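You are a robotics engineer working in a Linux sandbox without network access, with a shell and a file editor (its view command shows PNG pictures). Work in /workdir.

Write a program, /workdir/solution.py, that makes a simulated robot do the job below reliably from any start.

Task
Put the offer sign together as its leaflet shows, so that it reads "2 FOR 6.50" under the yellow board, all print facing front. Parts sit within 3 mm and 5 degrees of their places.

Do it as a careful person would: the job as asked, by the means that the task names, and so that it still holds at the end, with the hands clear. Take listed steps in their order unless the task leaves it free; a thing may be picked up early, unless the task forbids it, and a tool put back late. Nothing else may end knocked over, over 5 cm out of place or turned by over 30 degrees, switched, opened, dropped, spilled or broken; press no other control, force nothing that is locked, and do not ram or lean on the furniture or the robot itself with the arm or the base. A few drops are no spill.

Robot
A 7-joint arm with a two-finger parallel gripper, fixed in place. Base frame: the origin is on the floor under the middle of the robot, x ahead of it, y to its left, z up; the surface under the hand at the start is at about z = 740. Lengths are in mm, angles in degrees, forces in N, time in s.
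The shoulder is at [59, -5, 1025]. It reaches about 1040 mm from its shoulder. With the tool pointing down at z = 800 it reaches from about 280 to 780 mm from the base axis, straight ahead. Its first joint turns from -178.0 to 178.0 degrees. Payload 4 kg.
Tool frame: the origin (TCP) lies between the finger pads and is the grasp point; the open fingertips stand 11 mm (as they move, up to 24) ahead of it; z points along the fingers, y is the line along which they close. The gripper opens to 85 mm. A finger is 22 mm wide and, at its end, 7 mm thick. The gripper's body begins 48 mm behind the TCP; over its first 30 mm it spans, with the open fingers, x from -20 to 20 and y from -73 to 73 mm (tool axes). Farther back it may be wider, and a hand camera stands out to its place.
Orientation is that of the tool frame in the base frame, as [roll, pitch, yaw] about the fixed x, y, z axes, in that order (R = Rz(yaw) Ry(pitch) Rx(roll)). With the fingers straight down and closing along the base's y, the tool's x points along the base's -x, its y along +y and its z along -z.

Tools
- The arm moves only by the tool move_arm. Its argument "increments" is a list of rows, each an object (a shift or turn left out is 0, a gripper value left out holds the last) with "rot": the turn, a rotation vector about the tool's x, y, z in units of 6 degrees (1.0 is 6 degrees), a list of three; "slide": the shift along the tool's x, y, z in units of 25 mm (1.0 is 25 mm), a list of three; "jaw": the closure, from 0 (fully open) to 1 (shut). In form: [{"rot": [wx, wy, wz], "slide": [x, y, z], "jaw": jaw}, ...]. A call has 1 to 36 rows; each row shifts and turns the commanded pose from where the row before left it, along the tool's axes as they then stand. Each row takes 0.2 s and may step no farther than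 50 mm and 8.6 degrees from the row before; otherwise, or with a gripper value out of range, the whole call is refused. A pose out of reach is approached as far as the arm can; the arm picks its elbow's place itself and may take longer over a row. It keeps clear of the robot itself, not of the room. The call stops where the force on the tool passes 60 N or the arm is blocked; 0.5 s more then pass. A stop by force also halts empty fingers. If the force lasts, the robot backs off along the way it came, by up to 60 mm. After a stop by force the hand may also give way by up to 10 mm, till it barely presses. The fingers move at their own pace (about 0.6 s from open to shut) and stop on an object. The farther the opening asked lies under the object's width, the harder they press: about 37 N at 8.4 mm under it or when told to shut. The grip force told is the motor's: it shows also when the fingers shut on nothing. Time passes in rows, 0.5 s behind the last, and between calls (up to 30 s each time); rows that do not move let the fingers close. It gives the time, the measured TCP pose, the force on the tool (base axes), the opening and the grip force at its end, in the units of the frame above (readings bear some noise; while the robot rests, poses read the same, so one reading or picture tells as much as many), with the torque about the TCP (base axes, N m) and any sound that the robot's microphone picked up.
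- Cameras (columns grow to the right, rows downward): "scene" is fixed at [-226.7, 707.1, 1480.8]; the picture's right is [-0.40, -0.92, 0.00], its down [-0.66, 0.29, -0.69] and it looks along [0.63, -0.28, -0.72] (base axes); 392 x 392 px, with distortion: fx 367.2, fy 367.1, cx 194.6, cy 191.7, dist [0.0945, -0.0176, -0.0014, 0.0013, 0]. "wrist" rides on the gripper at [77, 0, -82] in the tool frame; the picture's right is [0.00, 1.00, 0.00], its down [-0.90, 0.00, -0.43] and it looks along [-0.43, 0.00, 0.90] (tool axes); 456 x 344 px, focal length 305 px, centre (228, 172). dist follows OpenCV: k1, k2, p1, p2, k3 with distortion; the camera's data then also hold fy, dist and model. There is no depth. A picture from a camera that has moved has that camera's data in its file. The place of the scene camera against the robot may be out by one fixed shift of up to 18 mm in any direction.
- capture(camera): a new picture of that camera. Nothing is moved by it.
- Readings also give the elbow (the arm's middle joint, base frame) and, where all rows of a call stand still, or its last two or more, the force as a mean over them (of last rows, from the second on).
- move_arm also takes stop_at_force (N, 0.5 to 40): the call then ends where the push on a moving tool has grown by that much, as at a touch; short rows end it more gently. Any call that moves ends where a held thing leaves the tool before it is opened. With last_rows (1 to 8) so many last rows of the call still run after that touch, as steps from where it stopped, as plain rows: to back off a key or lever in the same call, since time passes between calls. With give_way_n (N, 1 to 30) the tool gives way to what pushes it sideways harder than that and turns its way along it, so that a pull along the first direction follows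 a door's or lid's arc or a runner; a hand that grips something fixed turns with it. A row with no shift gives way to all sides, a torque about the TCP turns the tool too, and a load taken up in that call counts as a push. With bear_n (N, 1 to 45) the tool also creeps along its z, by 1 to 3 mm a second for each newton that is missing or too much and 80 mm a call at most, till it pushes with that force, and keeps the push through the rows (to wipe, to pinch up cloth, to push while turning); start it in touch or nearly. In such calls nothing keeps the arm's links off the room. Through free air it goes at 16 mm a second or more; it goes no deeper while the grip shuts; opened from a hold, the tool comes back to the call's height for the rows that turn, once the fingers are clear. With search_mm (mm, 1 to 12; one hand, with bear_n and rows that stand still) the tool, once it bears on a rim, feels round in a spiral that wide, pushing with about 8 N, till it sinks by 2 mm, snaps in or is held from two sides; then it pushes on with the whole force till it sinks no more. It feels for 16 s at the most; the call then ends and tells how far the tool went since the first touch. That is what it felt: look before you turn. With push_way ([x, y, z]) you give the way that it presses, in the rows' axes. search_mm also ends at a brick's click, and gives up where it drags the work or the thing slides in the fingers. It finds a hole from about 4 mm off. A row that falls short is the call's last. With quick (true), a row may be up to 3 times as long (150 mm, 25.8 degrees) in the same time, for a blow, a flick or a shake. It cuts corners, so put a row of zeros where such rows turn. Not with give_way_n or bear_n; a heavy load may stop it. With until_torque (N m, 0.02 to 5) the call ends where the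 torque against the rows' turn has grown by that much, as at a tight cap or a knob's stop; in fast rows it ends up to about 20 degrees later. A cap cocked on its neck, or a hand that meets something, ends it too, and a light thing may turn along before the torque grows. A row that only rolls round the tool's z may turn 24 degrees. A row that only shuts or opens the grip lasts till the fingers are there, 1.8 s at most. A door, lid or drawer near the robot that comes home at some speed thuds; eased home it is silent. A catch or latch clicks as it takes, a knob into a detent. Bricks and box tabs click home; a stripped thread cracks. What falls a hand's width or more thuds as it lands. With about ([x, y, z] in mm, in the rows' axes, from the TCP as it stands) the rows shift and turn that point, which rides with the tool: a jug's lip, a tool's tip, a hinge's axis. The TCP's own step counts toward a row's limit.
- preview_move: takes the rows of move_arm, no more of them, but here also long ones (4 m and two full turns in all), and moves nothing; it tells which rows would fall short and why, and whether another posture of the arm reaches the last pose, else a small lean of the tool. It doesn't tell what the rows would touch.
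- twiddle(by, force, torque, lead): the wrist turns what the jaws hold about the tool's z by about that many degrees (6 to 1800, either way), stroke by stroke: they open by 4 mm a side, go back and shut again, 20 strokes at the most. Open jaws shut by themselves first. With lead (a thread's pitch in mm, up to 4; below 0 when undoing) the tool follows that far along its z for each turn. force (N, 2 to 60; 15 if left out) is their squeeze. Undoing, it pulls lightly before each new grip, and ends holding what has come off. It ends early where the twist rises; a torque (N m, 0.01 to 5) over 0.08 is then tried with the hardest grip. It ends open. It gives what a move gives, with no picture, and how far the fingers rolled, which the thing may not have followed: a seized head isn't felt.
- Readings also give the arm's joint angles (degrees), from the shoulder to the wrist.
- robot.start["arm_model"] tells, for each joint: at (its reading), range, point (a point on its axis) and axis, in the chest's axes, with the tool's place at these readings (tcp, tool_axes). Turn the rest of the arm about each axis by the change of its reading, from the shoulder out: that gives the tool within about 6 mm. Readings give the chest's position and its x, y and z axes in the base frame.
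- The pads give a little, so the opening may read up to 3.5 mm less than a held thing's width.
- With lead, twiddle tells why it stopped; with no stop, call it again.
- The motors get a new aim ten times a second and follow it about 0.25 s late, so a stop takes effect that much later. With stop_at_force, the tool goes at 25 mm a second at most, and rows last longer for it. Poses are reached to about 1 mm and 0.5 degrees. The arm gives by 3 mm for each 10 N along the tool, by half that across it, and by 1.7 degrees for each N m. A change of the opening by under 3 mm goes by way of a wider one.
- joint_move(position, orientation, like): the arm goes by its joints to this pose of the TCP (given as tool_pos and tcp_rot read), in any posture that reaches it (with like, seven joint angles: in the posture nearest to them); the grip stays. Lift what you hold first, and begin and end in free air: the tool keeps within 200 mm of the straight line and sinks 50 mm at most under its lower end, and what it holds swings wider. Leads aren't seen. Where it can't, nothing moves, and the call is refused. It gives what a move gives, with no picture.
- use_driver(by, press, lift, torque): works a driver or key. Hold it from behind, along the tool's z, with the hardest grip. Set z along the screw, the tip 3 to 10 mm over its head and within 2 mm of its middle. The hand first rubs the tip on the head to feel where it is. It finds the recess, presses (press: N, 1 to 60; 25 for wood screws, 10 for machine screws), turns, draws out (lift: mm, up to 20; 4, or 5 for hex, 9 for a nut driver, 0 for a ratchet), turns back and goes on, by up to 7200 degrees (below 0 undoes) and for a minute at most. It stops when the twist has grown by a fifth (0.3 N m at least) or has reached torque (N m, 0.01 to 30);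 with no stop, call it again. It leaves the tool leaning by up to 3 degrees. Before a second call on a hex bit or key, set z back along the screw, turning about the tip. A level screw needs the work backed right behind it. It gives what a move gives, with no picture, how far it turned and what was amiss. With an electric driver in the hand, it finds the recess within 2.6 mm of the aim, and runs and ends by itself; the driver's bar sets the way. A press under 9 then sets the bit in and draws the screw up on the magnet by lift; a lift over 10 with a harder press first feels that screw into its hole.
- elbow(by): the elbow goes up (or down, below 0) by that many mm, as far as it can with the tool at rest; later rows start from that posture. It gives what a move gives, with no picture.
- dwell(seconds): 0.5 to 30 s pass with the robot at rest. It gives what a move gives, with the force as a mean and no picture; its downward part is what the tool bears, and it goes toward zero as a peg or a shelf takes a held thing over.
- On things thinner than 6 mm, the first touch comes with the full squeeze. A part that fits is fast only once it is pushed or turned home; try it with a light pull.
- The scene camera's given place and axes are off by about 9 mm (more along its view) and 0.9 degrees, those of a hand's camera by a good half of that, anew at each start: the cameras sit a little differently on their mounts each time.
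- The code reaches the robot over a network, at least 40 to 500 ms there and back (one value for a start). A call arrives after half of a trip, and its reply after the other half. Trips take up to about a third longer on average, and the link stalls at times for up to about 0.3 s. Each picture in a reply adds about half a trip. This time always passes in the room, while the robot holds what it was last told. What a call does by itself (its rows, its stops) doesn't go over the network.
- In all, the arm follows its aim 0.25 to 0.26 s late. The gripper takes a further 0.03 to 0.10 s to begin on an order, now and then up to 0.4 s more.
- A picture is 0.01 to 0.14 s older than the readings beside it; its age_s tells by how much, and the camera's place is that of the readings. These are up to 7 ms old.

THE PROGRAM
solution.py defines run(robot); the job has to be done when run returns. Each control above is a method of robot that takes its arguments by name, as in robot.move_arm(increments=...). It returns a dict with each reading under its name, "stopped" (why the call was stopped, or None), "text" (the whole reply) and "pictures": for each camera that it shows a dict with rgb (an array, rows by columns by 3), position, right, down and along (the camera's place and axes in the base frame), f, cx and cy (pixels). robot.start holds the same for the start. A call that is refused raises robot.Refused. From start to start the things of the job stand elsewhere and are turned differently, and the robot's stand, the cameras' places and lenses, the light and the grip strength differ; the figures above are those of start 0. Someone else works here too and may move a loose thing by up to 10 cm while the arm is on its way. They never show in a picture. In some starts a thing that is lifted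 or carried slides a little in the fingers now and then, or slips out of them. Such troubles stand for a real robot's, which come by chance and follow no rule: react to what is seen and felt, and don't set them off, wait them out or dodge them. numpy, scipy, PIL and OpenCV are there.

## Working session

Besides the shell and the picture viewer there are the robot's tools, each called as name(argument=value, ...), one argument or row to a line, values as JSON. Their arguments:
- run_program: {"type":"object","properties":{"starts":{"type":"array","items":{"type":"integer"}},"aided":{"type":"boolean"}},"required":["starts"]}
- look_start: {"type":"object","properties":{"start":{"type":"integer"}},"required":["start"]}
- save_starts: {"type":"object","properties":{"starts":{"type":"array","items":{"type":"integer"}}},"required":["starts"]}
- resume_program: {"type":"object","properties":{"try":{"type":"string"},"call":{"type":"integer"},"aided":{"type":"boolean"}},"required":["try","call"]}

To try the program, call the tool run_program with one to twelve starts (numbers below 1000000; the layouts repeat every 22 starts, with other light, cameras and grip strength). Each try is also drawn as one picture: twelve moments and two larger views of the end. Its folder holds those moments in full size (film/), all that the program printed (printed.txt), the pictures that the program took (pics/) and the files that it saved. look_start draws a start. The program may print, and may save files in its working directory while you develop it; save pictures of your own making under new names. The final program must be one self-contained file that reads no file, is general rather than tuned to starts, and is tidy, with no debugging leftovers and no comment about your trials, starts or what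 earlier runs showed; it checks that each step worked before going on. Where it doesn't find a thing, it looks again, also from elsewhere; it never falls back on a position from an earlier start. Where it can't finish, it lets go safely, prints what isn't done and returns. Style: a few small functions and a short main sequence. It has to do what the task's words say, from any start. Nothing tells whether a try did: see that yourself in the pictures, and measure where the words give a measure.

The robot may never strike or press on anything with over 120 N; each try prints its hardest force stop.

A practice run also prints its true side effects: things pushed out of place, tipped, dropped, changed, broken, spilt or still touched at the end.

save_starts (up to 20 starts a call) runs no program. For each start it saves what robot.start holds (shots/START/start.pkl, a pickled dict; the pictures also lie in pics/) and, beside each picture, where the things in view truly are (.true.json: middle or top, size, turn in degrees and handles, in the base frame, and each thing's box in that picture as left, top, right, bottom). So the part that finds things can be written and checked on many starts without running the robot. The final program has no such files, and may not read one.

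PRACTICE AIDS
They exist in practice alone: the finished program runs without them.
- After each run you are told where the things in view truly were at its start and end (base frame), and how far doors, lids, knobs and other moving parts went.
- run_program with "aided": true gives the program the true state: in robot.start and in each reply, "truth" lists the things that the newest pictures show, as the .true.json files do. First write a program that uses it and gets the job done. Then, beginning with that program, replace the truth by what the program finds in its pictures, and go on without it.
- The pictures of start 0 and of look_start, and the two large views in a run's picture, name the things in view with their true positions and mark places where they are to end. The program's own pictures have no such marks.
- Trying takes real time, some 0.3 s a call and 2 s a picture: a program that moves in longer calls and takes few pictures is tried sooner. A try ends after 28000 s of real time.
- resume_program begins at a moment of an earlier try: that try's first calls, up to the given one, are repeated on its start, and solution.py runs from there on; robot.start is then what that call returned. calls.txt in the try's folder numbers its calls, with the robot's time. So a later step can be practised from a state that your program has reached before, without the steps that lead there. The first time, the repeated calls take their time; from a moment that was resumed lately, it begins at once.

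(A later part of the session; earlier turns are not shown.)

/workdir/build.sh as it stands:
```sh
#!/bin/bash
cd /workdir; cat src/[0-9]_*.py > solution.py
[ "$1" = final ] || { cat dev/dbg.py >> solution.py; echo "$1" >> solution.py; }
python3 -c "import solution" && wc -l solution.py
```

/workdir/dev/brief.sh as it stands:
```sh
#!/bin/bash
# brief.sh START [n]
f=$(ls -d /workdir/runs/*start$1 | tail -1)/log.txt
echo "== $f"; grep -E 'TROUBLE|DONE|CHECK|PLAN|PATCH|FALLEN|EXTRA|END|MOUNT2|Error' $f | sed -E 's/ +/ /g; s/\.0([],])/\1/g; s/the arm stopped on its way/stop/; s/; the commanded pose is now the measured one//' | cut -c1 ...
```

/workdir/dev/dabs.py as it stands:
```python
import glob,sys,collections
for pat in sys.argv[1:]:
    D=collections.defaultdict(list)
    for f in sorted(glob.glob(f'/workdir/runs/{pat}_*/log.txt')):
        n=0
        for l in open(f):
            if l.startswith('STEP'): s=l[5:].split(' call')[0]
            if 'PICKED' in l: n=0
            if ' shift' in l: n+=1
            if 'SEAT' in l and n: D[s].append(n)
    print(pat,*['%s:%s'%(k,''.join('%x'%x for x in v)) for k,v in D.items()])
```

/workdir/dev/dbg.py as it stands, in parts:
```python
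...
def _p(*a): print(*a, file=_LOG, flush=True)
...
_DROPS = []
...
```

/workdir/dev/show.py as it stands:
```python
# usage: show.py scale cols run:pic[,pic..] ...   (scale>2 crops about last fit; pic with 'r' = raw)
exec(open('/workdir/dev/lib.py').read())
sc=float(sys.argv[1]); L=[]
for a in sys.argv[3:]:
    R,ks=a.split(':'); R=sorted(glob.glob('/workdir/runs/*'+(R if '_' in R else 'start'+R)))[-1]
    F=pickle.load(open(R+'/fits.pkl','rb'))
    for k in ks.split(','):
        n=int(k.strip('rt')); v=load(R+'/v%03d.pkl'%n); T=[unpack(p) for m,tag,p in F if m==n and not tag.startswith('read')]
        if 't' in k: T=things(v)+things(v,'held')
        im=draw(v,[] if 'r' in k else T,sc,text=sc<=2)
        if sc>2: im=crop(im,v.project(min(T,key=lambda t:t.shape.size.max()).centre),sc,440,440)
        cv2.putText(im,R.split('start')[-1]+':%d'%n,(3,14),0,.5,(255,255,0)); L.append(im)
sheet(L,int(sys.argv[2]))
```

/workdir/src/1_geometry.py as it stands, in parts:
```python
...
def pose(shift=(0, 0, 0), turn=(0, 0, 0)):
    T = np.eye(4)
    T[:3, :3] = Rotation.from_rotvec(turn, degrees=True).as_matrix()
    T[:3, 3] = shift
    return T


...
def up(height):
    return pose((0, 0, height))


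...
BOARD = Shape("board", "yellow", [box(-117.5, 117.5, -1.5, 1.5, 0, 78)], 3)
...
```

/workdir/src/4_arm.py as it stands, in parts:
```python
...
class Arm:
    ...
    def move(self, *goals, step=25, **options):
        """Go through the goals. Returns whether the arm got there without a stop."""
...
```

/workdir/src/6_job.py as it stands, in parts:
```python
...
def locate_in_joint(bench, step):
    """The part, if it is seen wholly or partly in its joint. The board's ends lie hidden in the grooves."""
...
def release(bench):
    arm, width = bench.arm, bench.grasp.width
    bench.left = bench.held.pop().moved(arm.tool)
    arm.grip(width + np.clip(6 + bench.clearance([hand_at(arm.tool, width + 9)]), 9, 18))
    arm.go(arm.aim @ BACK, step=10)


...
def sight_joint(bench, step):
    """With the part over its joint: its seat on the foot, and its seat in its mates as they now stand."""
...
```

View /workdir/pics/a.png

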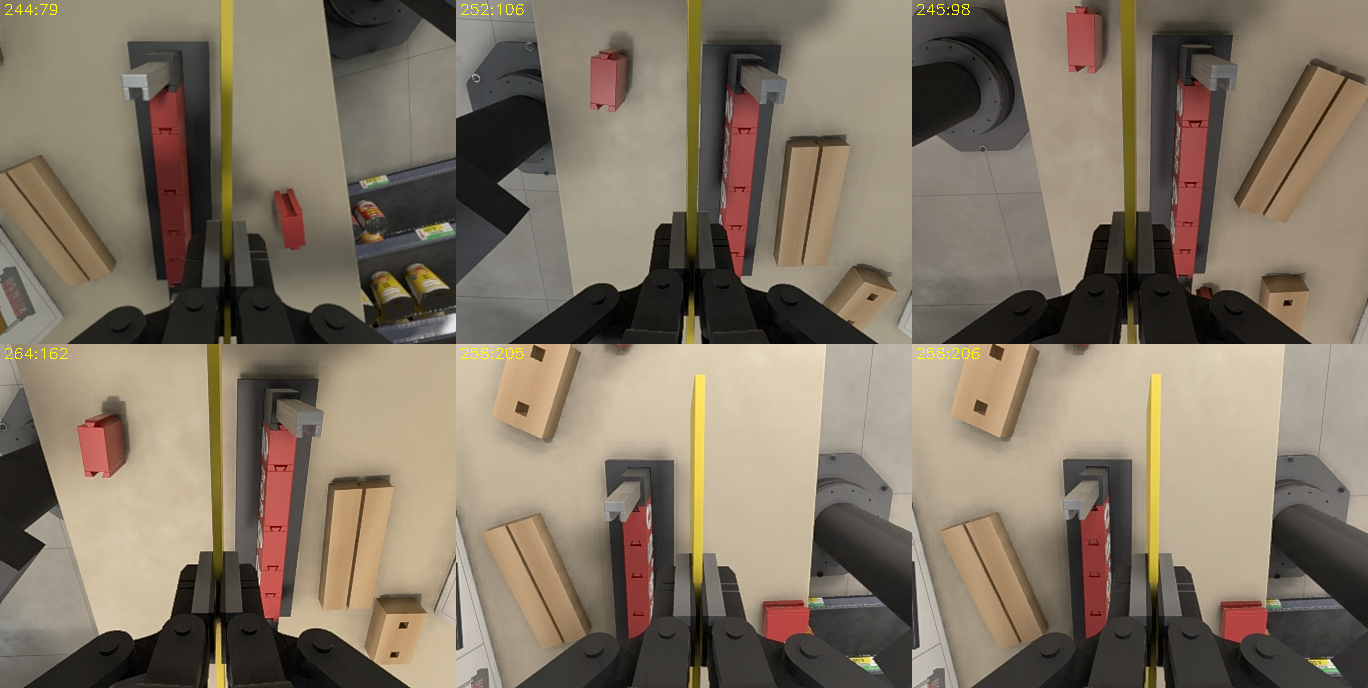

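```bash
cd /workdir && cat > /tmp/s.py <<'E'
import glob,re,collections
n=collections.Counter(); d=collections.Counter()
for f in sorted(glob.glob('/workdir/runs/0[012]*/log.txt')):
    L=open(f).read().split('\n'); held=None
    for i,l in enumerate(L):
        if 'PICKED' in l: held=l.split('PICKED ')[1].split(' grasp')[0].split(' w ')[0]; n[held]+=1; g=l.split(' w ')[-1]; i0=i
        if 'TROUBLE' in l and held and ('left the tool' in l or 'slipped' in l) and 'INJ' not in l: d[held]+=1; print(f[14:26],held,g,i-i0,l[8:][25:70]); held=None
        if 'SEAT' in l: held=None
print(n,d)
E
python3 /tmp/s.py
```

```text
013_start156 end piece 33.0 22.8 2 y (stopped in row 8: the held thing left the 
013_start163 5 21.9 39.3 4 y (stopped in row 22: the held thing left the
014_start180 0 22.1 40.5 3 y (stopped in row 12: the held thing left the
015_start182 0 21.9 37.4 3 y (stopped in row 1: the held thing left the 
015_start193 FOR 22.1 24.8 99 y (stopped in row 5: the held thing left the 
015_start193 6. 22.1 24.8 3 y (stopped in row 7: the held thing left the 
019_start207 post 14.1 40.7 251 y (stopped in row 19: the held thing left the
021_start228 2 22.3 42.6 10 y (stopped in row 14: the held thing left the
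021_start228 2 22.0 42.9 2 y (stopped in row 8: the held thing left the 
021_start228 end piece 22.1 42.8 2 y (stopped in row 14: the held thing left the
021_start228 end piece 22.3 42.7 3 y (stopped in row 13: the held thing left the
025_start242 FOR 22.2 36.8 3 y (stopped in row 11: the held thing left the
025_start245 0 22.1 35.7 3 y (stopped in row 1: the held thing left the 
025_start246 5 21.9 33.5 2 y (stopped in row 13: the held thing left the
025_start246 5 21.9 33.5 3 y (stopped in row 1: the held thing left the 
025_start252 2 21.8 36.0 3 y (stopped in row 30: the held thing left the
026_start255 6. 22.3 39.1 4 y (stopped in row 20: the held thing left the
026_start255 6. 50.0 38.8 2 y (stopped in row 17: the held thing left the
026_start257 0 22.3 28.4 4 y (stopped in row 15: the held thing left the
026_start257 board 77.5 27.5 7 y (stopped in row 22: the held thing left the
026_start258 board 77.6 20.9 3 y (stopped in row 28: the held thing left the
026_start259 0 21.8 34.0 2 y (stopped in row 9: the held thing left the 
026_start264 2 21.9 35.8 2 y (stopped in row 8: the held thing left the 
Counter({'end piece': 107, 'post': 104, '2': 98, '5': 77, '0': 74, '6.': 70, 'FOR': 69, 'board': 59, 'block58': 14, 'block34': 11, '3': 1}) Counter({'0': 5, '2': 4, 'end piece': 3, '5': 3, '6.': 3, 'FOR': 2, 'board': 2, 'post': 1})
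```

```bash
cd /workdir && cat >> dev/dbg.py <<'E'

_insert = insert
def insert(bench, step):
    if step.shape is not BOARD or 'cock' not in _DROPS: return _insert(bench, step)
    _DROPS.remove('cock'); seat, joint = sight_joint(bench, step); _p('INJECTED cock')
    goal = joint @ pose((-10, 0, 37), (0, 14, 0)); H = inv(bench.held[0].T)
    bench.arm.move(goal @ up(75) @ H); bench.arm.move(goal @ H, step=2, stop_at_force=5)
    release(bench)
    return locate_in_joint(bench, step)
E
./build.sh '_SETS = [["board"],["cock"],["board"]]'; cp -r src bak/src_027
```

```text
1508 solution.py
```

run_program(
  starts=[274,275,276,277,278,279,280,281,282,283,284,285],
)

```text
start 274: the program ran to its end; ended at 1347 s after 505 calls; force stops 0; side effects: sign eight tipped; sign eight was pushed out of place; picture: runs/027_start274/film.png
truly, at the start (base frame, mm): sign foot middle [286.0, 481.0, 771.0], turned -43.0 degrees; figure two block middle [371.0, 244.0, 765.0], turned 164.0 degrees; word block middle [153.0, 662.0, 765.0], turned -130.0 degrees; figure six block middle [489.0, 232.0, 765.0], turned 79.0 degrees; figure five block middle [156.0, 396.0, 765.0], turned -39.0 degrees; figure zero block middle [281.0, 659.0, 765.0], turned -156.0 degrees; end piece middle [249.0, 777.0, 765.0], turned -176.0 degrees; grooved post middle [532.0, 515.0, 798.0], turned -153.0 degrees; grooved post middle [556.0, 469.0, 798.0], turned -153.0 degrees; offer board middle [376.0, 524.0, 785.0], turned -40.0 degrees; figure three block middle [447.0, 316.0, 765.0], turned -40.0 degrees; card holder middle [375.0, 523.0, 751.0], turned -40.0 degrees; figure eight block middle [122.0, 465.0, 765.0], turned -50.0 degrees; pen carton middle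 [523.0, 134.0, 749.0], turned 44.0 degrees; post holder middle [544.0, 492.0, 755.0], turned -63.0 degrees; index tab carton middle [636.0, 240.0, 749.0], turned 49.0 degrees
truly, at the end (base frame, mm): sign foot middle [286.0, 481.0, 771.0], turned -43.0 degrees; figure two block middle [221.0, 541.0, 777.0], turned -42.0 degrees; word block middle [255.0, 509.0, 777.0], turned -43.0 degrees; figure six block middle [293.0, 474.0, 777.0], turned -42.0 degrees; figure five block middle [322.0, 448.0, 777.0], turned -42.0 degrees; figure zero block middle [347.0, 425.0, 777.0], turned -42.0 degrees; end piece middle [370.0, 404.0, 777.0], turned -42.0 degrees; grooved post middle [374.0, 401.0, 824.0], turned 138.0 degrees; grooved post middle [198.0, 561.0, 824.0], turned -43.0 degrees; offer board middle [181.0, 469.0, 743.0], turned -46.0 degrees; card holder middle [376.0, 524.0, 751.0], turned -41.0 degrees; sign leaflet middle [558.0, 722.0, 873.0], turned -43.0 degrees
truly, parts that move: brown mailer left outer wall turns from 90 (shut) to 0 (open) degrees: -0 at the start, -0 to -0 on the way, -0 at the end; brown mailer left wall top turns from 90 (shut) to 0 (open) degrees: 0 at the start, 0 to 0 on the way, 0 at the end; brown mailer left inner wall turns from 90 (shut) to 0 (open) degrees: 0 at the start, 0 to 0 on the way, 0 at the end; brown mailer left back ear turns from 90 (shut) to 0 (open) degrees: 0 at the start, 0 to 0 on the way, 0 at the end; brown mailer left front ear turns from 90 (shut) to 0 (open) degrees: -0 at the start, -0 to -0 on the way, -0 at the end
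Not seen in place: board, 3, 8.. Reason: the fingers cannot get at the board.

start 275: the program ran to its end; ended at 1439 s after 480 calls; force stops 0; side effects: none; picture: runs/027_start275/film.png
truly, at the start (base frame, mm): sign foot middle [233.0, 514.0, 771.0], turned -35.0 degrees; figure two block middle [232.0, 637.0, 765.0], turned 138.0 degrees; word block middle [137.0, 420.0, 765.0], turned -132.0 degrees; figure six block middle [254.0, 335.0, 765.0], turned -113.0 degrees; figure five block middle [162.0, 719.0, 765.0], turned -21.0 degrees; figure zero block middle [90.0, 667.0, 765.0], turned 154.0 degrees; end piece middle [38.0, 629.0, 765.0], turned 156.0 degrees; grooved post middle [464.0, 481.0, 798.0], turned -104.0 degrees; grooved post middle [514.0, 468.0, 798.0], turned -104.0 degrees; offer board middle [311.0, 665.0, 785.0], turned -45.0 degrees; figure three block middle [412.0, 352.0, 765.0], turned -40.0 degrees; post holder middle [489.0, 474.0, 755.0], turned -14.0 degrees; figure eight block middle [87.0, 500.0, 765.0], turned -50.0 degrees; pen carton middle [488.0, 170.0, 749.0], turned 44.0 degrees; card holder middle [310.0, 664.0, 751.0], turned -45.0 degrees; index tab carton middle [601.0, 276.0, 749.0], turned 49.0 degrees
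truly, at the end (base frame, mm): sign foot middle [233.0, 514.0, 771.0], turned -35.0 degrees; figure two block middle [161.0, 565.0, 777.0], turned -35.0 degrees; word block middle [199.0, 539.0, 777.0], turned -35.0 degrees; figure six block middle [241.0, 509.0, 777.0], turned -35.0 degrees; figure five block middle [273.0, 486.0, 777.0], turned -36.0 degrees; figure zero block middle [301.0, 466.0, 777.0], turned -34.0 degrees; end piece middle [327.0, 449.0, 777.0], turned -35.0 degrees; grooved post middle [136.0, 583.0, 824.0], turned -35.0 degrees; grooved post middle [331.0, 446.0, 824.0], turned 145.0 degrees; offer board middle [235.0, 596.0, 750.0], turned -35.0 degrees; card holder middle [310.0, 664.0, 751.0], turned -45.0 degrees; figure eight block middle [87.0, 500.0, 765.0], turned -50.0 degrees; sign leaflet middle [388.0, 824.0, 873.0], turned -49.0 degrees
truly, parts that move: brown mailer left inner wall turns from 90 (shut) to 0 (open) degrees: 0 at the start, 0 to 0 on the way, 0 at the end; brown mailer left back ear turns from 90 (shut) to 0 (open) degrees: 0 at the start, 0 to 0 on the way, 0 at the end; brown mailer left wall top turns from 90 (shut) to 0 (open) degrees: 0 at the start, 0 to 0 on the way, 0 at the end; brown mailer left lid wing turns from 90 (shut) to 0 (open) degrees: 0 at the start, 0 to 0 on the way, 0 at the end
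Not seen in place: board, 3, 8.. Reason: the fingers cannot get at the board.

start 276: the program ran to its end; ended at 951 s after 368 calls; force stops 0; side effects: none; picture: runs/027_start276/film.png
truly, at the start (base frame, mm): sign foot middle [315.0, 533.0, 771.0], turned -46.0 degrees; figure two block middle [270.0, 414.0, 765.0], turned 79.0 degrees; word block middle [120.0, 688.0, 765.0], turned 140.0 degrees; figure six block middle [605.0, 388.0, 765.0], turned -132.0 degrees; figure five block middle [46.0, 678.0, 765.0], turned -21.0 degrees; figure zero block middle [73.0, 555.0, 765.0], turned 0.0 degrees; end piece middle [238.0, 698.0, 765.0], turned 51.0 degrees; grooved post middle [518.0, 489.0, 798.0], turned -142.0 degrees; grooved post middle [550.0, 448.0, 798.0], turned -142.0 degrees; offer board middle [384.0, 629.0, 785.0], turned -59.0 degrees; figure three block middle [483.0, 352.0, 765.0], turned -40.0 degrees; figure eight block middle [158.0, 500.0, 765.0], turned -50.0 degrees; post holder middle [534.0, 468.0, 755.0], turned -52.0 degrees; pen carton middle [559.0, 170.0, 749.0], turned 44.0 degrees; card holder middle [383.0, 629.0, 751.0], turned -59.0 degrees; index tab carton middle [672.0, 276.0, 749.0], turned 49.0 degrees
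truly, at the end (base frame, mm): sign foot middle [315.0, 532.0, 771.0], turned -46.0 degrees; figure two block middle [254.0, 596.0, 777.0], turned -46.0 degrees; word block middle [286.0, 563.0, 777.0], turned -46.0 degrees; figure six block middle [322.0, 526.0, 777.0], turned -46.0 degrees; figure five block middle [349.0, 498.0, 777.0], turned -47.0 degrees; figure zero block middle [373.0, 473.0, 777.0], turned -46.0 degrees; end piece middle [395.0, 450.0, 777.0], turned -46.0 degrees; grooved post middle [398.0, 447.0, 824.0], turned 134.0 degrees; grooved post middle [233.0, 618.0, 824.0], turned -46.0 degrees; offer board middle [315.0, 533.0, 853.0], turned -46.0 degrees; card holder middle [384.0, 629.0, 751.0], turned -59.0 degrees; figure eight block middle [158.0, 500.0, 765.0], turned -50.0 degrees; sign leaflet middle [537.0, 743.0, 873.0], turned -51.0 degrees
truly, parts that move: brown mailer left inner wall turns from 90 (shut) to 0 (open) degrees: 0 at the start, 0 to 0 on the way, 0 at the end; brown mailer left wall top turns from 90 (shut) to 0 (open) degrees: 0 at the start, 0 to 0 on the way, 0 at the end; brown mailer left outer wall turns from 90 (shut) to 0 (open) degrees: -0 at the start, -0 to -0 on the way, -0 at the end; brown mailer left back ear turns from 90 (shut) to 0 (open) degrees: 0 at the start, 0 to 0 on the way, 0 at the end

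start 277: the program ran to its end; ended at 1073 s after 398 calls; force stops 0; side effects: none; picture: runs/027_start277/film.png
truly, at the start (base frame, mm): sign foot middle [237.0, 522.0, 771.0], turned -65.0 degrees; figure two block middle [325.0, 346.0, 765.0], turned -23.0 degrees; word block middle [222.0, 325.0, 765.0], turned 44.0 degrees; figure six block middle [444.0, 266.0, 765.0], turned 150.0 degrees; figure five block middle [118.0, 658.0, 765.0], turned -11.0 degrees; figure zero block middle [123.0, 829.0, 765.0], turned 126.0 degrees; end piece middle [59.0, 758.0, 765.0], turned -132.0 degrees; grooved post middle [477.0, 503.0, 798.0], turned -125.0 degrees; grooved post middle [520.0, 473.0, 798.0], turned -125.0 degrees; offer board middle [301.0, 653.0, 785.0], turned -42.0 degrees; figure eight block middle [87.0, 500.0, 765.0], turned -50.0 degrees; figure three block middle [412.0, 352.0, 765.0], turned -40.0 degrees; card holder middle [300.0, 652.0, 751.0], turned -42.0 degrees; post holder middle [498.0, 488.0, 755.0], turned -35.0 degrees
truly, at the end (base frame, mm): sign foot middle [237.0, 522.0, 771.0], turned -65.0 degrees; figure two block middle [199.0, 601.0, 777.0], turned -65.0 degrees; word block middle [219.0, 559.0, 777.0], turned -65.0 degrees; figure six block middle [241.0, 513.0, 777.0], turned -65.0 degrees; figure five block middle [258.0, 477.0, 777.0], turned -65.0 degrees; figure zero block middle [272.0, 446.0, 777.0], turned -65.0 degrees; end piece middle [286.0, 417.0, 777.0], turned -65.0 degrees; grooved post middle [186.0, 629.0, 824.0], turned -65.0 degrees; grooved post middle [287.0, 413.0, 824.0], turned 115.0 degrees; offer board middle [237.0, 520.0, 853.0], turned -65.0 degrees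; card holder middle [300.0, 653.0, 751.0], turned -42.0 degrees; figure eight block middle [87.0, 500.0, 765.0], turned -50.0 degrees; sign leaflet middle [505.0, 725.0, 873.0], turned -46.0 degrees
truly, parts that move: brown mailer left inner wall turns from 90 (shut) to 0 (open) degrees: 0 at the start, 0 to 0 on the way, 0 at the end; brown mailer left back ear turns from 90 (shut) to 0 (open) degrees: 0 at the start, 0 to 0 on the way, 0 at the end; brown mailer left wall top turns from 90 (shut) to 0 (open) degrees: 0 at the start, 0 to 0 on the way, 0 at the end; brown mailer left lid wing turns from 90 (shut) to 0 (open) degrees: 0 at the start, 0 to 0 on the way, 0 at the end

start 278: the program ran to its end; ended at 1335 s after 521 calls; force stops 0; side effects: none; picture: runs/027_start278/film.png
truly, at the start (base frame, mm): sign foot middle [243.0, 586.0, 771.0], turned 126.0 degrees; figure two block middle [451.0, 306.0, 765.0], turned -116.0 degrees; word block middle [236.0, 421.0, 765.0], turned 22.0 degrees; figure six block middle [341.0, 325.0, 765.0], turned -34.0 degrees; figure five block middle [18.0, 660.0, 765.0], turned 113.0 degrees; figure zero block middle [83.0, 697.0, 765.0], turned 148.0 degrees; end piece middle [209.0, 821.0, 765.0], turned 32.0 degrees; grooved post middle [473.0, 499.0, 798.0], turned -111.0 degrees; grooved post middle [521.0, 480.0, 798.0], turned -111.0 degrees; offer board middle [381.0, 683.0, 785.0], turned -56.0 degrees; figure eight block middle [122.0, 536.0, 765.0], turned -50.0 degrees; figure three block middle [447.0, 387.0, 765.0], turned -40.0 degrees; post holder middle [497.0, 490.0, 755.0], turned -21.0 degrees; card holder middle [380.0, 683.0, 751.0], turned -56.0 degrees
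truly, at the end (base frame, mm): sign foot middle [243.0, 586.0, 771.0], turned 126.0 degrees; figure two block middle [295.0, 515.0, 777.0], turned 126.0 degrees; word block middle [268.0, 553.0, 777.0], turned 126.0 degrees; figure six block middle [238.0, 594.0, 777.0], turned 126.0 degrees; figure five block middle [214.0, 626.0, 777.0], turned 126.0 degrees; figure zero block middle [194.0, 654.0, 777.0], turned 126.0 degrees; end piece middle [176.0, 679.0, 777.0], turned 126.0 degrees; grooved post middle [314.0, 490.0, 824.0], turned 127.0 degrees; grooved post middle [173.0, 683.0, 824.0], turned -54.0 degrees; offer board middle [426.0, 693.0, 759.0], turned -54.0 degrees; figure eight block middle [122.0, 536.0, 765.0], turned -50.0 degrees; card holder middle [381.0, 684.0, 751.0], turned -57.0 degrees
truly, parts that move: brown mailer left inner wall turns from 90 (shut) to 0 (open) degrees: 0 at the start, 0 to 0 on the way, 0 at the end; brown mailer left wall top turns from 90 (shut) to 0 (open) degrees: 0 at the start, 0 to 0 on the way, 0 at the end; brown mailer left back ear turns from 90 (shut) to 0 (open) degrees: 0 at the start, 0 to 0 on the way, 0 at the end; brown mailer left outer wall turns from 90 (shut) to 0 (open) degrees: -0 at the start, -0 to -0 on the way, -0 at the end
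Not seen in place: board, 3, 8.. Reason: the fingers cannot get at the board.

start 279: the program ran to its end; ended at 1274 s after 489 calls; force stops 0; side effects: none; picture: runs/027_start279/film.png
truly, at the start (base frame, mm): sign foot middle [258.0, 534.0, 771.0], turned 134.0 degrees; figure two block middle [374.0, 325.0, 765.0], turned 60.0 degrees; word block middle [432.0, 230.0, 765.0], turned 171.0 degrees; figure six block middle [349.0, 582.0, 765.0], turned -24.0 degrees; figure five block middle [230.0, 794.0, 765.0], turned 126.0 degrees; figure zero block middle [-2.0, 635.0, 765.0], turned 63.0 degrees; end piece middle [286.0, 673.0, 765.0], turned -174.0 degrees; grooved post middle [462.0, 492.0, 798.0], turned -160.0 degrees; grooved post middle [479.0, 443.0, 798.0], turned -160.0 degrees; offer board middle [393.0, 666.0, 785.0], turned -42.0 degrees; figure three block middle [447.0, 387.0, 765.0], turned -40.0 degrees; pen carton middle [523.0, 205.0, 749.0], turned 44.0 degrees; post holder middle [470.0, 468.0, 755.0], turned -70.0 degrees; index tab carton middle [636.0, 311.0, 749.0], turned 49.0 degrees; brown mailer left inner wall middle [618.0, 153.0, 741.0], turned to 0.0 degrees (shut 90.0, open 0.0); brown mailer left wall top middle [642.0, 130.0, 741.0], turned to 0.0 degrees (shut 90.0, open 0.0)
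truly, at the end (base frame, mm): sign foot middle [258.0, 534.0, 771.0], turned 134.0 degrees; figure two block middle [318.0, 471.0, 777.0], turned 134.0 degrees; word block middle [286.0, 505.0, 777.0], turned 134.0 degrees; figure six block middle [250.0, 542.0, 777.0], turned 133.0 degrees; figure five block middle [223.0, 571.0, 777.0], turned 134.0 degrees; figure zero block middle [200.0, 595.0, 777.0], turned 133.0 degrees; end piece middle [178.0, 618.0, 777.0], turned 133.0 degrees; grooved post middle [340.0, 448.0, 824.0], turned 133.0 degrees; grooved post middle [175.0, 621.0, 824.0], turned -47.0 degrees; offer board middle [145.0, 562.0, 752.0], turned 129.0 degrees; figure eight block middle [108.0, 529.0, 765.0], turned -51.0 degrees; card holder middle [403.0, 676.0, 751.0], turned -43.0 degrees; post holder middle [470.0, 468.0, 755.0], turned -70.0 degrees
truly, parts that move: brown mailer left inner wall turns from 90 (shut) to 0 (open) degrees: 0 at the start, 0 to 0 on the way, 0 at the end; brown mailer left wall top turns from 90 (shut) to 0 (open) degrees: 0 at the start, 0 to 0 on the way, 0 at the end; brown mailer left outer wall turns from 90 (shut) to 0 (open) degrees: -0 at the start, -0 to -0 on the way, -0 at the end; brown mailer left front ear turns from 90 (shut) to 0 (open) degrees: -0 at the start, -0 to -0 on the way, -0 at the end; brown mailer left back ear turns from 90 (shut) to 0 (open) degrees: 0 at the start, 0 to 0 on the way, 0 at the end
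Not seen in place: board, 3, 8.. Reason: the fingers cannot get at the board.

start 280: the program ran to its end; ended at 1620 s after 617 calls; force stops 0; side effects: none; picture: runs/027_start280/film.png
truly, at the start (base frame, mm): sign foot middle [260.0, -507.0, 771.0], turned -139.0 degrees; figure two block middle [69.0, -536.0, 765.0], turned 44.0 degrees; word block middle [22.0, -634.0, 765.0], turned 145.0 degrees; figure six block middle [-103.0, -667.0, 765.0], turned -117.0 degrees; figure five block middle [480.0, -462.0, 765.0], turned 129.0 degrees; figure zero block middle [552.0, -415.0, 765.0], turned 102.0 degrees; end piece middle [156.0, -488.0, 765.0], turned 112.0 degrees; grooved post middle [193.0, -718.0, 798.0], turned 107.0 degrees; grooved post middle [144.0, -734.0, 798.0], turned 107.0 degrees; offer board middle [345.0, -593.0, 785.0], turned -120.0 degrees; figure eight block middle [218.0, -370.0, 765.0], turned -140.0 degrees
truly, at the end (base frame, mm): sign foot middle [260.0, -507.0, 771.0], turned -139.0 degrees; figure two block middle [326.0, -449.0, 777.0], turned -138.0 degrees; word block middle [291.0, -480.0, 777.0], turned -139.0 degrees; figure six block middle [252.0, -515.0, 777.0], turned -138.0 degrees; figure five block middle [222.0, -541.0, 777.0], turned -139.0 degrees; figure zero block middle [197.0, -563.0, 777.0], turned -138.0 degrees; end piece middle [174.0, -584.0, 777.0], turned -139.0 degrees; grooved post middle [349.0, -429.0, 824.0], turned -139.0 degrees; grooved post middle [170.0, -587.0, 824.0], turned 42.0 degrees; offer board middle [288.0, -390.0, 752.0], turned -152.0 degrees; card holder middle [345.0, -593.0, 751.0], turned -120.0 degrees; sign leaflet middle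 [482.0, -713.0, 873.0], turned -136.0 degrees; figure eight block middle [217.0, -368.0, 765.0], turned -144.0 degrees; post holder middle [168.0, -726.0, 755.0], turned -162.0 degrees
truly, parts that move: brown mailer left inner wall turns from 90 (shut) to 0 (open) degrees: 0 at the start, 0 to 0 on the way, 0 at the end
Not seen in place: board, 3, 8.. Reason: the fingers cannot get at the board.

start 281: the program ran to its end; ended at 1241 s after 449 calls; force stops 0; side effects: none; picture: runs/027_start281/film.png
truly, at the start (base frame, mm): sign foot middle [332.0, 463.0, 771.0], turned -41.0 degrees; figure two block middle [211.0, 435.0, 765.0], turned 82.0 degrees; word block middle [9.0, 541.0, 765.0], turned -125.0 degrees; figure six block middle [327.0, 263.0, 765.0], turned 48.0 degrees; figure five block middle [173.0, 678.0, 765.0], turned 16.0 degrees; figure zero block middle [95.0, 604.0, 765.0], turned -61.0 degrees; end piece middle [263.0, 738.0, 765.0], turned -2.0 degrees; grooved post middle [507.0, 469.0, 798.0], turned -154.0 degrees; grooved post middle [530.0, 423.0, 798.0], turned -154.0 degrees; offer board middle [371.0, 616.0, 785.0], turned -46.0 degrees; figure eight block middle [122.0, 465.0, 765.0], turned -50.0 degrees; figure three block middle [447.0, 316.0, 765.0], turned -40.0 degrees; card holder middle [370.0, 616.0, 751.0], turned -46.0 degrees; post holder middle [519.0, 446.0, 755.0], turned -64.0 degrees
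truly, at the end (base frame, mm): sign foot middle [332.0, 463.0, 771.0], turned -41.0 degrees; figure two block middle [266.0, 522.0, 777.0], turned -41.0 degrees; word block middle [301.0, 491.0, 777.0], turned -41.0 degrees; figure six block middle [339.0, 458.0, 777.0], turned -42.0 degrees; figure five block middle [369.0, 431.0, 777.0], turned -41.0 degrees; figure zero block middle [394.0, 408.0, 777.0], turned -42.0 degrees; end piece middle [418.0, 388.0, 777.0], turned -41.0 degrees; grooved post middle [421.0, 385.0, 824.0], turned 139.0 degrees; grooved post middle [243.0, 542.0, 824.0], turned -41.0 degrees; offer board middle [333.0, 463.0, 853.0], turned -41.0 degrees; card holder middle [371.0, 616.0, 751.0], turned -47.0 degrees; post holder middle [519.0, 447.0, 755.0], turned -65.0 degrees; sign leaflet middle [627.0, 655.0, 873.0], turned -45.0 degrees; figure three block middle [447.0, 316.0, 765.0], turned -40.0 degrees
truly, parts that move: brown mailer left inner wall turns from 90 (shut) to 0 (open) degrees: 0 at the start, 0 to 0 on the way, 0 at the end; brown mailer left wall top turns from 90 (shut) to 0 (open) degrees: 0 at the start, 0 to 0 on the way, 0 at the end; brown mailer left back ear turns from 90 (shut) to 0 (open) degrees: 0 at the start, 0 to 0 on the way, 0 at the end; brown mailer left outer wall turns from 90 (shut) to 0 (open) degrees: -0 at the start, -0 to -0 on the way, -0 at the end

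start 282: the program ran to its end; ended at 1076 s after 383 calls; force stops 0; side effects: none; picture: runs/027_start282/film.png
truly, at the start (base frame, mm): sign foot middle [298.0, 526.0, 771.0], turned -46.0 degrees; figure two block middle [348.0, 331.0, 765.0], turned 12.0 degrees; word block middle [190.0, 358.0, 765.0], turned -111.0 degrees; figure six block middle [235.0, 427.0, 765.0], turned 139.0 degrees; figure five block middle [-2.0, 569.0, 765.0], turned -125.0 degrees; figure zero block middle [330.0, 740.0, 765.0], turned -148.0 degrees; end piece middle [210.0, 699.0, 765.0], turned 5.0 degrees; grooved post middle [532.0, 480.0, 798.0], turned -159.0 degrees; grooved post middle [551.0, 432.0, 798.0], turned -159.0 degrees; offer board middle [372.0, 584.0, 785.0], turned -45.0 degrees; figure eight block middle [122.0, 465.0, 765.0], turned -50.0 degrees
truly, at the end (base frame, mm): sign foot middle [298.0, 526.0, 771.0], turned -46.0 degrees; figure two block middle [238.0, 590.0, 777.0], turned -46.0 degrees; word block middle [270.0, 556.0, 777.0], turned -46.0 degrees; figure six block middle [305.0, 519.0, 777.0], turned -46.0 degrees; figure five block middle [332.0, 491.0, 777.0], turned -47.0 degrees; figure zero block middle [356.0, 466.0, 777.0], turned -46.0 degrees; end piece middle [377.0, 443.0, 777.0], turned -47.0 degrees; grooved post middle [380.0, 440.0, 824.0], turned 133.0 degrees; grooved post middle [217.0, 612.0, 824.0], turned -46.0 degrees; offer board middle [299.0, 526.0, 853.0], turned -47.0 degrees; card holder middle [373.0, 585.0, 751.0], turned -46.0 degrees; sign leaflet middle [521.0, 757.0, 873.0], turned -43.0 degrees; figure eight block middle [122.0, 465.0, 765.0], turned -50.0 degrees
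truly, parts that move: brown mailer left inner wall turns from 90 (shut) to 0 (open) degrees: 0 at the start, 0 to 0 on the way, 0 at the end; brown mailer left wall top turns from 90 (shut) to 0 (open) degrees: 0 at the start, 0 to 0 on the way, 0 at the end; brown mailer left back ear turns from 90 (shut) to 0 (open) degrees: 0 at the start, 0 to 0 on the way, 0 at the end; brown mailer left outer wall turns from 90 (shut) to 0 (open) degrees: -0 at the start, -0 to -0 on the way, -0 at the end

start 283: the program ran to its end; ended at 1949 s after 762 calls; force stops 0; side effects: sign header is still touched; picture: runs/027_start283/film.png
truly, at the start (base frame, mm): sign foot middle [353.0, 455.0, 771.0], turned -46.0 degrees; figure two block middle [261.0, 294.0, 765.0], turned -52.0 degrees; word block middle [396.0, 192.0, 765.0], turned -40.0 degrees; figure six block middle [316.0, 340.0, 765.0], turned -171.0 degrees; figure five block middle [163.0, 514.0, 765.0], turned 82.0 degrees; figure zero block middle [101.0, 564.0, 765.0], turned -54.0 degrees; end piece middle [235.0, 712.0, 765.0], turned -129.0 degrees; grooved post middle [556.0, 365.0, 798.0], turned -100.0 degrees; grooved post middle [607.0, 357.0, 798.0], turned -100.0 degrees; offer board middle [421.0, 526.0, 785.0], turned -42.0 degrees; figure eight block middle [157.0, 430.0, 765.0], turned -50.0 degrees
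truly, at the end (base frame, mm): sign foot middle [353.0, 455.0, 771.0], turned -46.0 degrees; figure two block middle [292.0, 518.0, 777.0], turned -46.0 degrees; word block middle [325.0, 485.0, 777.0], turned -46.0 degrees; figure six block middle [360.0, 448.0, 777.0], turned -46.0 degrees; figure five block middle [388.0, 420.0, 777.0], turned -46.0 degrees; figure zero block middle [411.0, 396.0, 777.0], turned -46.0 degrees; end piece middle [433.0, 373.0, 777.0], turned -46.0 degrees; grooved post middle [270.0, 541.0, 824.0], turned -46.0 degrees; grooved post middle [436.0, 370.0, 824.0], turned 134.0 degrees; offer board middle [267.0, 470.0, 936.0], turned -46.0 degrees; figure eight block middle [157.0, 430.0, 765.0], turned -50.0 degrees; card holder middle [421.0, 526.0, 751.0], turned -42.0 degrees; figure three block middle [482.0, 281.0, 765.0], turned -40.0 degrees; sign leaflet middle [562.0, 630.0, 873.0], turned -41.0 degrees; post holder middle [579.0, 359.0, 755.0], turned -13.0 degrees
truly, parts that move: brown mailer left inner wall turns from 90 (shut) to 0 (open) degrees: 0 at the start, 0 to 0 on the way, 0 at the end; brown mailer left wall top turns from 90 (shut) to 0 (open) degrees: 0 at the start, 0 to 0 on the way, 0 at the end; brown mailer left outer wall turns from 90 (shut) to 0 (open) degrees: -0 at the start, -0 to -0 on the way, -0 at the end; brown mailer left back ear turns from 90 (shut) to 0 (open) degrees: 0 at the start, 0 to 0 on the way, 0 at the end; brown mailer left lid wing turns from 90 (shut) to 0 (open) degrees: 0 at the start, 0 to 0 on the way, 0 at the end
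EXC RuntimeError('too many calls')

start 284: the program ran to its end; ended at 1942 s after 684 calls; force stops 0; side effects: none; picture: runs/027_start284/film.png
truly, at the start (base frame, mm): sign foot middle [280.0, 463.0, 771.0], turned -44.0 degrees; figure two block middle [174.0, 308.0, 765.0], turned 161.0 degrees; word block middle [383.0, 113.0, 765.0], turned -10.0 degrees; figure six block middle [590.0, 425.0, 765.0], turned 118.0 degrees; figure five block middle [60.0, 504.0, 765.0], turned -135.0 degrees; figure zero block middle [126.0, 656.0, 765.0], turned 27.0 degrees; end piece middle [261.0, 366.0, 765.0], turned -166.0 degrees; grooved post middle [462.0, 313.0, 798.0], turned -107.0 degrees; grooved post middle [512.0, 298.0, 798.0], turned -107.0 degrees; offer board middle [390.0, 488.0, 785.0], turned -52.0 degrees; figure three block middle [447.0, 246.0, 765.0], turned -40.0 degrees; post holder middle [487.0, 306.0, 755.0], turned -17.0 degrees; card holder middle [389.0, 488.0, 751.0], turned -52.0 degrees; figure eight block middle [122.0, 394.0, 765.0], turned -50.0 degrees; pen carton middle [523.0, 64.0, 749.0], turned 44.0 degrees; sign leaflet middle [442.0, 690.0, 873.0], turned -51.0 degrees
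truly, at the end (base frame, mm): sign foot middle [280.0, 463.0, 771.0], turned -44.0 degrees; figure two block middle [217.0, 524.0, 777.0], turned -44.0 degrees; word block middle [251.0, 492.0, 777.0], turned -44.0 degrees; figure six block middle [288.0, 456.0, 777.0], turned -44.0 degrees; figure five block middle [316.0, 429.0, 777.0], turned -44.0 degrees; figure zero block middle [340.0, 404.0, 777.0], turned -45.0 degrees; end piece middle [362.0, 382.0, 777.0], turned -45.0 degrees; grooved post middle [366.0, 379.0, 825.0], turned 135.0 degrees; grooved post middle [195.0, 546.0, 825.0], turned -44.0 degrees; offer board middle [277.0, 465.0, 877.0], turned -45.0 degrees; figure three block middle [447.0, 246.0, 765.0], turned -40.0 degrees; post holder middle [487.0, 306.0, 755.0], turned -17.0 degrees; index tab carton middle [636.0, 170.0, 749.0], turned 49.0 degrees; pen carton middle [523.0, 64.0, 749.0], turned 44.0 degrees
truly, parts that move: brown mailer left wall top turns from 90 (shut) to 0 (open) degrees: 0 at the start, 0 to 0 on the way, 0 at the end; brown mailer left inner wall turns from 90 (shut) to 0 (open) degrees: 0 at the start, 0 to 0 on the way, 0 at the end; brown mailer left outer wall turns from 90 (shut) to 0 (open) degrees: -0 at the start, -0 to -0 on the way, -0 at the end; brown mailer left lid wing turns from 90 (shut) to 0 (open) degrees: 0 at the start, 0 to 0 on the way, 0 at the end; brown mailer left back ear turns from 90 (shut) to 0 (open) degrees: 0 at the start, 0 to 0 on the way, 0 at the end; brown mailer left front ear turns from 90 (shut) to 0 (open) degrees: -0 at the start, -0 to -0 on the way, -0 at the end
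EXC RuntimeError('too many calls')

start 285: the program ran to its end; ended at 1220 s after 480 calls; force stops 0; side effects: none; picture: runs/027_start285/film.png
truly, at the start (base frame, mm): sign foot middle [336.0, 561.0, 771.0], turned -42.0 degrees; figure two block middle [272.0, 402.0, 765.0], turned -123.0 degrees; word block middle [60.0, 603.0, 765.0], turned -102.0 degrees; figure six block middle [241.0, 482.0, 765.0], turned 123.0 degrees; figure five block middle [239.0, 765.0, 765.0], turned 132.0 degrees; figure zero block middle [95.0, 678.0, 765.0], turned -180.0 degrees; end piece middle [150.0, 598.0, 765.0], turned 115.0 degrees; grooved post middle [487.0, 426.0, 798.0], turned -128.0 degrees; grooved post middle [528.0, 394.0, 798.0], turned -128.0 degrees; offer board middle [410.0, 643.0, 785.0], turned -48.0 degrees; figure eight block middle [158.0, 500.0, 765.0], turned -50.0 degrees; figure three block middle [483.0, 352.0, 765.0], turned -40.0 degrees; card holder middle [409.0, 642.0, 751.0], turned -48.0 degrees; post holder middle [507.0, 410.0, 755.0], turned -38.0 degrees
truly, at the end (base frame, mm): sign foot middle [336.0, 562.0, 771.0], turned -42.0 degrees; figure two block middle [271.0, 621.0, 777.0], turned -42.0 degrees; word block middle [305.0, 590.0, 777.0], turned -42.0 degrees; figure six block middle [343.0, 555.0, 777.0], turned -43.0 degrees; figure five block middle [372.0, 528.0, 777.0], turned -43.0 degrees; figure zero block middle [397.0, 505.0, 777.0], turned -42.0 degrees; end piece middle [420.0, 484.0, 777.0], turned -42.0 degrees; grooved post middle [424.0, 481.0, 824.0], turned 138.0 degrees; grooved post middle [248.0, 642.0, 824.0], turned -43.0 degrees; offer board middle [335.0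, 561.0, 853.0], turned -43.0 degrees; figure eight block middle [158.0, 500.0, 765.0], turned -50.0 degrees; card holder middle [412.0, 645.0, 751.0], turned -48.0 degrees
truly, parts that move: brown mailer left inner wall turns from 90 (shut) to 0 (open) degrees: 0 at the start, 0 to 0 on the way, 0 at the end; brown mailer left wall top turns from 90 (shut) to 0 (open) degrees: 0 at the start, 0 to 0 on the way, 0 at the end; brown mailer left outer wall turns from 90 (shut) to 0 (open) degrees: -0 at the start, -0 to -0 on the way, -0 at the end; brown mailer left back ear turns from 90 (shut) to 0 (open) degrees: 0 at the start, 0 to 0 on the way, 0 at the end
```

```bash
cd /workdir; for s in 274 275 276 277 278 279 280 281 282 283 284 285; do echo $s $(grep DROPS runs/027_start$s/log.txt) pre-board troubles: $(awk '/STEP board/{exit} /TROUBLE/{print substr($0,9,70)";"}' runs/027_start$s/log.txt); done; for s in 283 284; do dev/brief.sh $s 300 | awk '/PLAN board/{f=1} f' | cut -c1-130; done; for s in 274 275 278 279 280; do grep FALLEN runs/027_start$s/log.txt | tail -1; done; python3 dev/dabs.py 027
```

```text
274 DROPS ['board'] pre-board troubles:
275 DROPS ['board'] pre-board troubles:
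276 DROPS ['board'] pre-board troubles:
277 DROPS ['board'] pre-board troubles:
278 DROPS ['board'] pre-board troubles:
279 DROPS ['board'] pre-board troubles:
280 DROPS ['cock'] pre-board troubles: the arm stopped on its way (stopped in row 10: the held thing left the;
281 DROPS ['board'] pre-board troubles:
282 DROPS ['board'] pre-board troubles:
283 DROPS ['board'] if step.shape is not BOARD or 'cock' not in _DROPS: return _insert(bench, step) pre-board troubles:
284 DROPS ['cock'] pre-board troubles: the arm stopped on its way (stopped in row 14: the held thing left the;
285 DROPS ['board'] pre-board troubles: the part has slipped out of the fingers call 88;
 PLAN board [420. 526.2 746. ] [ -0.7 0.3 -42.3] w3 c1.0 -> insert joint 0
TROUBLE stop (INJECTED the held thing left the tool) call 443
 CHECK board absent
 PATCHES near [270. 473. 944.] [[340, 523, 743]]
 FALLEN board 0.77 pics [109, 110, 111, 112] [353.65 529.47 762.62] up [ 0. -0.99 0.12]
 FALLEN board 0.82 pics [115, 116, 117, 118] [598.05 366.6 771.84] up [-0. 1. -0.]
 PLAN board [572.5 337.1 771.7] [-85.6 31.9 -32. ] w78 c2.3 -> set_aside [580.3 380.7 771.5] [ -20.3 116.5 -116.5]
 FALLEN board 0.79 pics [121, 122, 123, 124] [594.69 344.24 777.04] up [-0.16 0.98 -0.09]
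 PLAN board [582. 380.9 780.6] [ -31.7 124.4 -116.7] w3 c8.2 -> insert joint 0
 CHECK board 0.59 [ 0.2 -0.3 8. ] [-0.5 1.6 0.7]
 PLAN board [350.9 455.7 822. ] [ 0.1 1.7 -45.2] w3 c1.0 -> insert joint 0
 CHECK board 0.60 [ 0.2 -0.1 8. ] [-0.2 1.5 0.7]
 PLAN board [351.3 455.9 822. ] [ 0.4 1.5 -45.2] w3 c1.0 -> insert joint 0
 CHECK board 0.61 [ 0.2 -0.4 8.2] [-0. 1.6 0.9]
 PLAN board [351.6 456. 822.3] [ 0.6 1.6 -45. ] w3 c1.0 -> insert joint 0
 CHECK board 0.60 [ 0.2 -0. 7.2] [0.5 1.7 0.8]
TROUBLE the board does not stay in its place call 618
 CHECK board 0.58 [-1. 0.3 31.6] [ 0. -1.8 -1.1]
 PLAN board [352.7 455.7 845.6] [ -0.7 -1.7 -46.9] w3 c1.0 -> insert joint 0
 CHECK board 0.54 [-0.7 -1. 33.2] [-1. -1.3 -0.7]
 PLAN board [351.4 454.1 847.2] [ -1.5 -0.8 -46.6] w3 c1.0 -> insert joint 0
 CHECK board 0.59 [-1.5 0. 28.1] [-0.5 -3. -1.1]
 PLAN board [352.6 454.7 842.2] [ -1.7 -2.7 -47. ] w3 c1.0 -> insert joint 0
 CHECK board 0.56 [-1. -0.4 29.4] [-0.4 -2. -1.2]
 PLAN board [352.3 454.5 843.4] [ -1.1 -1.7 -47.1] w3 c1.0 -> insert joint 0
 CHECK board 0.85 [ 0. 1.2 -4.4] [0.6 2.8 0.5]
 PLAN board [352.7 457.8 809.6] [ 1.7 2.4 -45.4] w3 c1.0 -> insert joint 0
 if _S['calls'] - _S.get('done', 0) > 330: raise RuntimeError('too many calls')
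RuntimeError: too many calls
END cpu 208 pics 170 calls 763 rss 409
 PLAN board [389.6 488.5 746. ] [ -0.6 0.3 -52.2] w3 c1.0 -> insert joint 0
 CHECK board 0.57 [-0. 0.9 7.3] [ 0.2 -0.1 -0.4]
 PLAN board [280.4 463.3 821.3] [ 0.2 -0.2 -44.8] w3 c1.0 -> insert joint 0
 CHECK board 0.60 [0.1 0.3 7.9] [ 0. 0.4 -0.1]
 PLAN board [280. 463.1 821.9] [ 0.2 0.4 -44.6] w3 c1.0 -> insert joint 0
 CHECK board 0.57 [ 0.1 -0.7 8.8] [-0. 0.4 -0.1]
 PLAN board [279.2 462.6 822.8] [ 0.1 0.4 -44.5] w3 c1.0 -> insert joint 0
 CHECK board 0.59 [ 0.1 -0.2 8.9] [0. 0.8 0.1]
 PLAN board [279.6 462.7 822.9] [ 0.3 0.7 -44.3] w3 c1.0 -> insert joint 0
 CHECK board 0.60 [ 0.1 -0.6 9.3] [-0.1 0.5 -0.1]
 PLAN board [279.2 462.5 823.3] [ 0.1 0.5 -44.5] w3 c1.0 -> insert joint 0
 CHECK board 0.54 [-0.3 -0. 31.2] [ 0.1 -0.5 -0.3]
TROUBLE the board does not stay in its place call 501
 CHECK board 0.60 [ 0. -0.7 10.9] [-0.7 0.2 0.1]
 PLAN board [279.1 461.9 824.9] [ -0.6 0.5 -44.3] w3 c1.0 -> insert joint 0
 CHECK board 0.56 [ 0.8 -1.2 33.5] [-0.8 1.4 0.5]
 PLAN board [278.7 461.6 847.5] [ -0.2 1.6 -44. ] w3 c1.0 -> insert joint 0
 CHECK board 0.57 [ 0.1 -1.4 11.8] [-0.8 0.6 0.3]
 PLAN board [278.5 461.5 825.8] [ -0.5 0.9 -44.1] w3 c1.0 -> insert joint 0
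 CHECK board 0.56 [ 0.1 -1.8 12.3] [-0.8 0.7 0.5]
 PLAN board [278.3 461.3 826.3] [ -0.5 0.9 -43.9] w3 c1.0 -> insert joint 0
 CHECK board 0.61 [ 0.1 -0.5 9.6] [-0.4 1.1 0.2]
 PLAN board [278.8 462.7 823.6] [ 0. 1.2 -44.2] w3 c1.0 -> insert joint 0
 CHECK board 0.60 [ 0.1 -0.7 10.9] [-0.6 0.4 0.2]
 PLAN board [278.8 462.2 824.9] [ -0.4 0.6 -44.2] w3 c1.0 -> insert joint 0
 CHECK board 0.57 [ 0. -1.1 11.6] [-0.7 0.2 0.2]
TROUBLE the board does not stay in its place call 678
 if _S['calls'] - _S.get('done', 0) > 330: raise RuntimeError('too many calls')
RuntimeError: too many calls
END cpu 196 pics 149 calls 685 rss 406
  FALLEN board 0.78 pics [148, 149, 150, 151] [181.4  468.76 742.85] up [-0.   -1.   -0.05]
  FALLEN board 0.85 pics [144, 145, 146, 147] [235.1  595.88 751.1 ] up [-0.    0.97  0.26]
  FALLEN board 0.62 pics [154, 155, 156, 157] [424.18 692.83 760.83] up [-0.01 -0.9  -0.44]
  FALLEN board 0.81 pics [145, 146, 147, 148] [144.69 561.46 752.72] up [-0.   -0.96  0.27]
  FALLEN board 0.78 pics [176, 177, 178, 179] [ 288.42 -390.36  752.37] up [0.   0.96 0.29]
027 2:111311122311 FOR:131121111111 6.:111111131611 5:411212113111 0:111121231213 end piece:311111151235 left post:1111a1111111 right post:111111221a111 board:11111111111111111111111111
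```

```bash
cd /workdir && for s in 283 284; do awk '/\[pic/{a=b;b=$2} /CHECK board 0/{print a,b; exit}' runs/027_start$s/log.txt; done > /tmp/l; cat /tmp/l; python3 dev/show.py 1 3 283:$(sed -n 1p /tmp/l | cut -d' ' -f1)r 284:$(sed -n 2p /tmp/l | cut -d' ' -f1)r 274:149 275:145 278:155 279:146 280:177; cat dev/dabs.py
```

```text
127 128
92 93
import glob,sys,collections
for pat in sys.argv[1:]:
    D=collections.defaultdict(list)
    for f in sorted(glob.glob(f'/workdir/runs/{pat}_*/log.txt')):
        n=0
        for l in open(f):
            if l.startswith('STEP'): s=l[5:].split(' call')[0]
            if 'PICKED' in l: n=0
            if ' shift' in l: n+=1
            if 'SEAT' in l and n: D[s].append(n)
    print(pat,*['%s:%s'%(k,''.join('%x'%x for x in v)) for k,v in D.items()])
```

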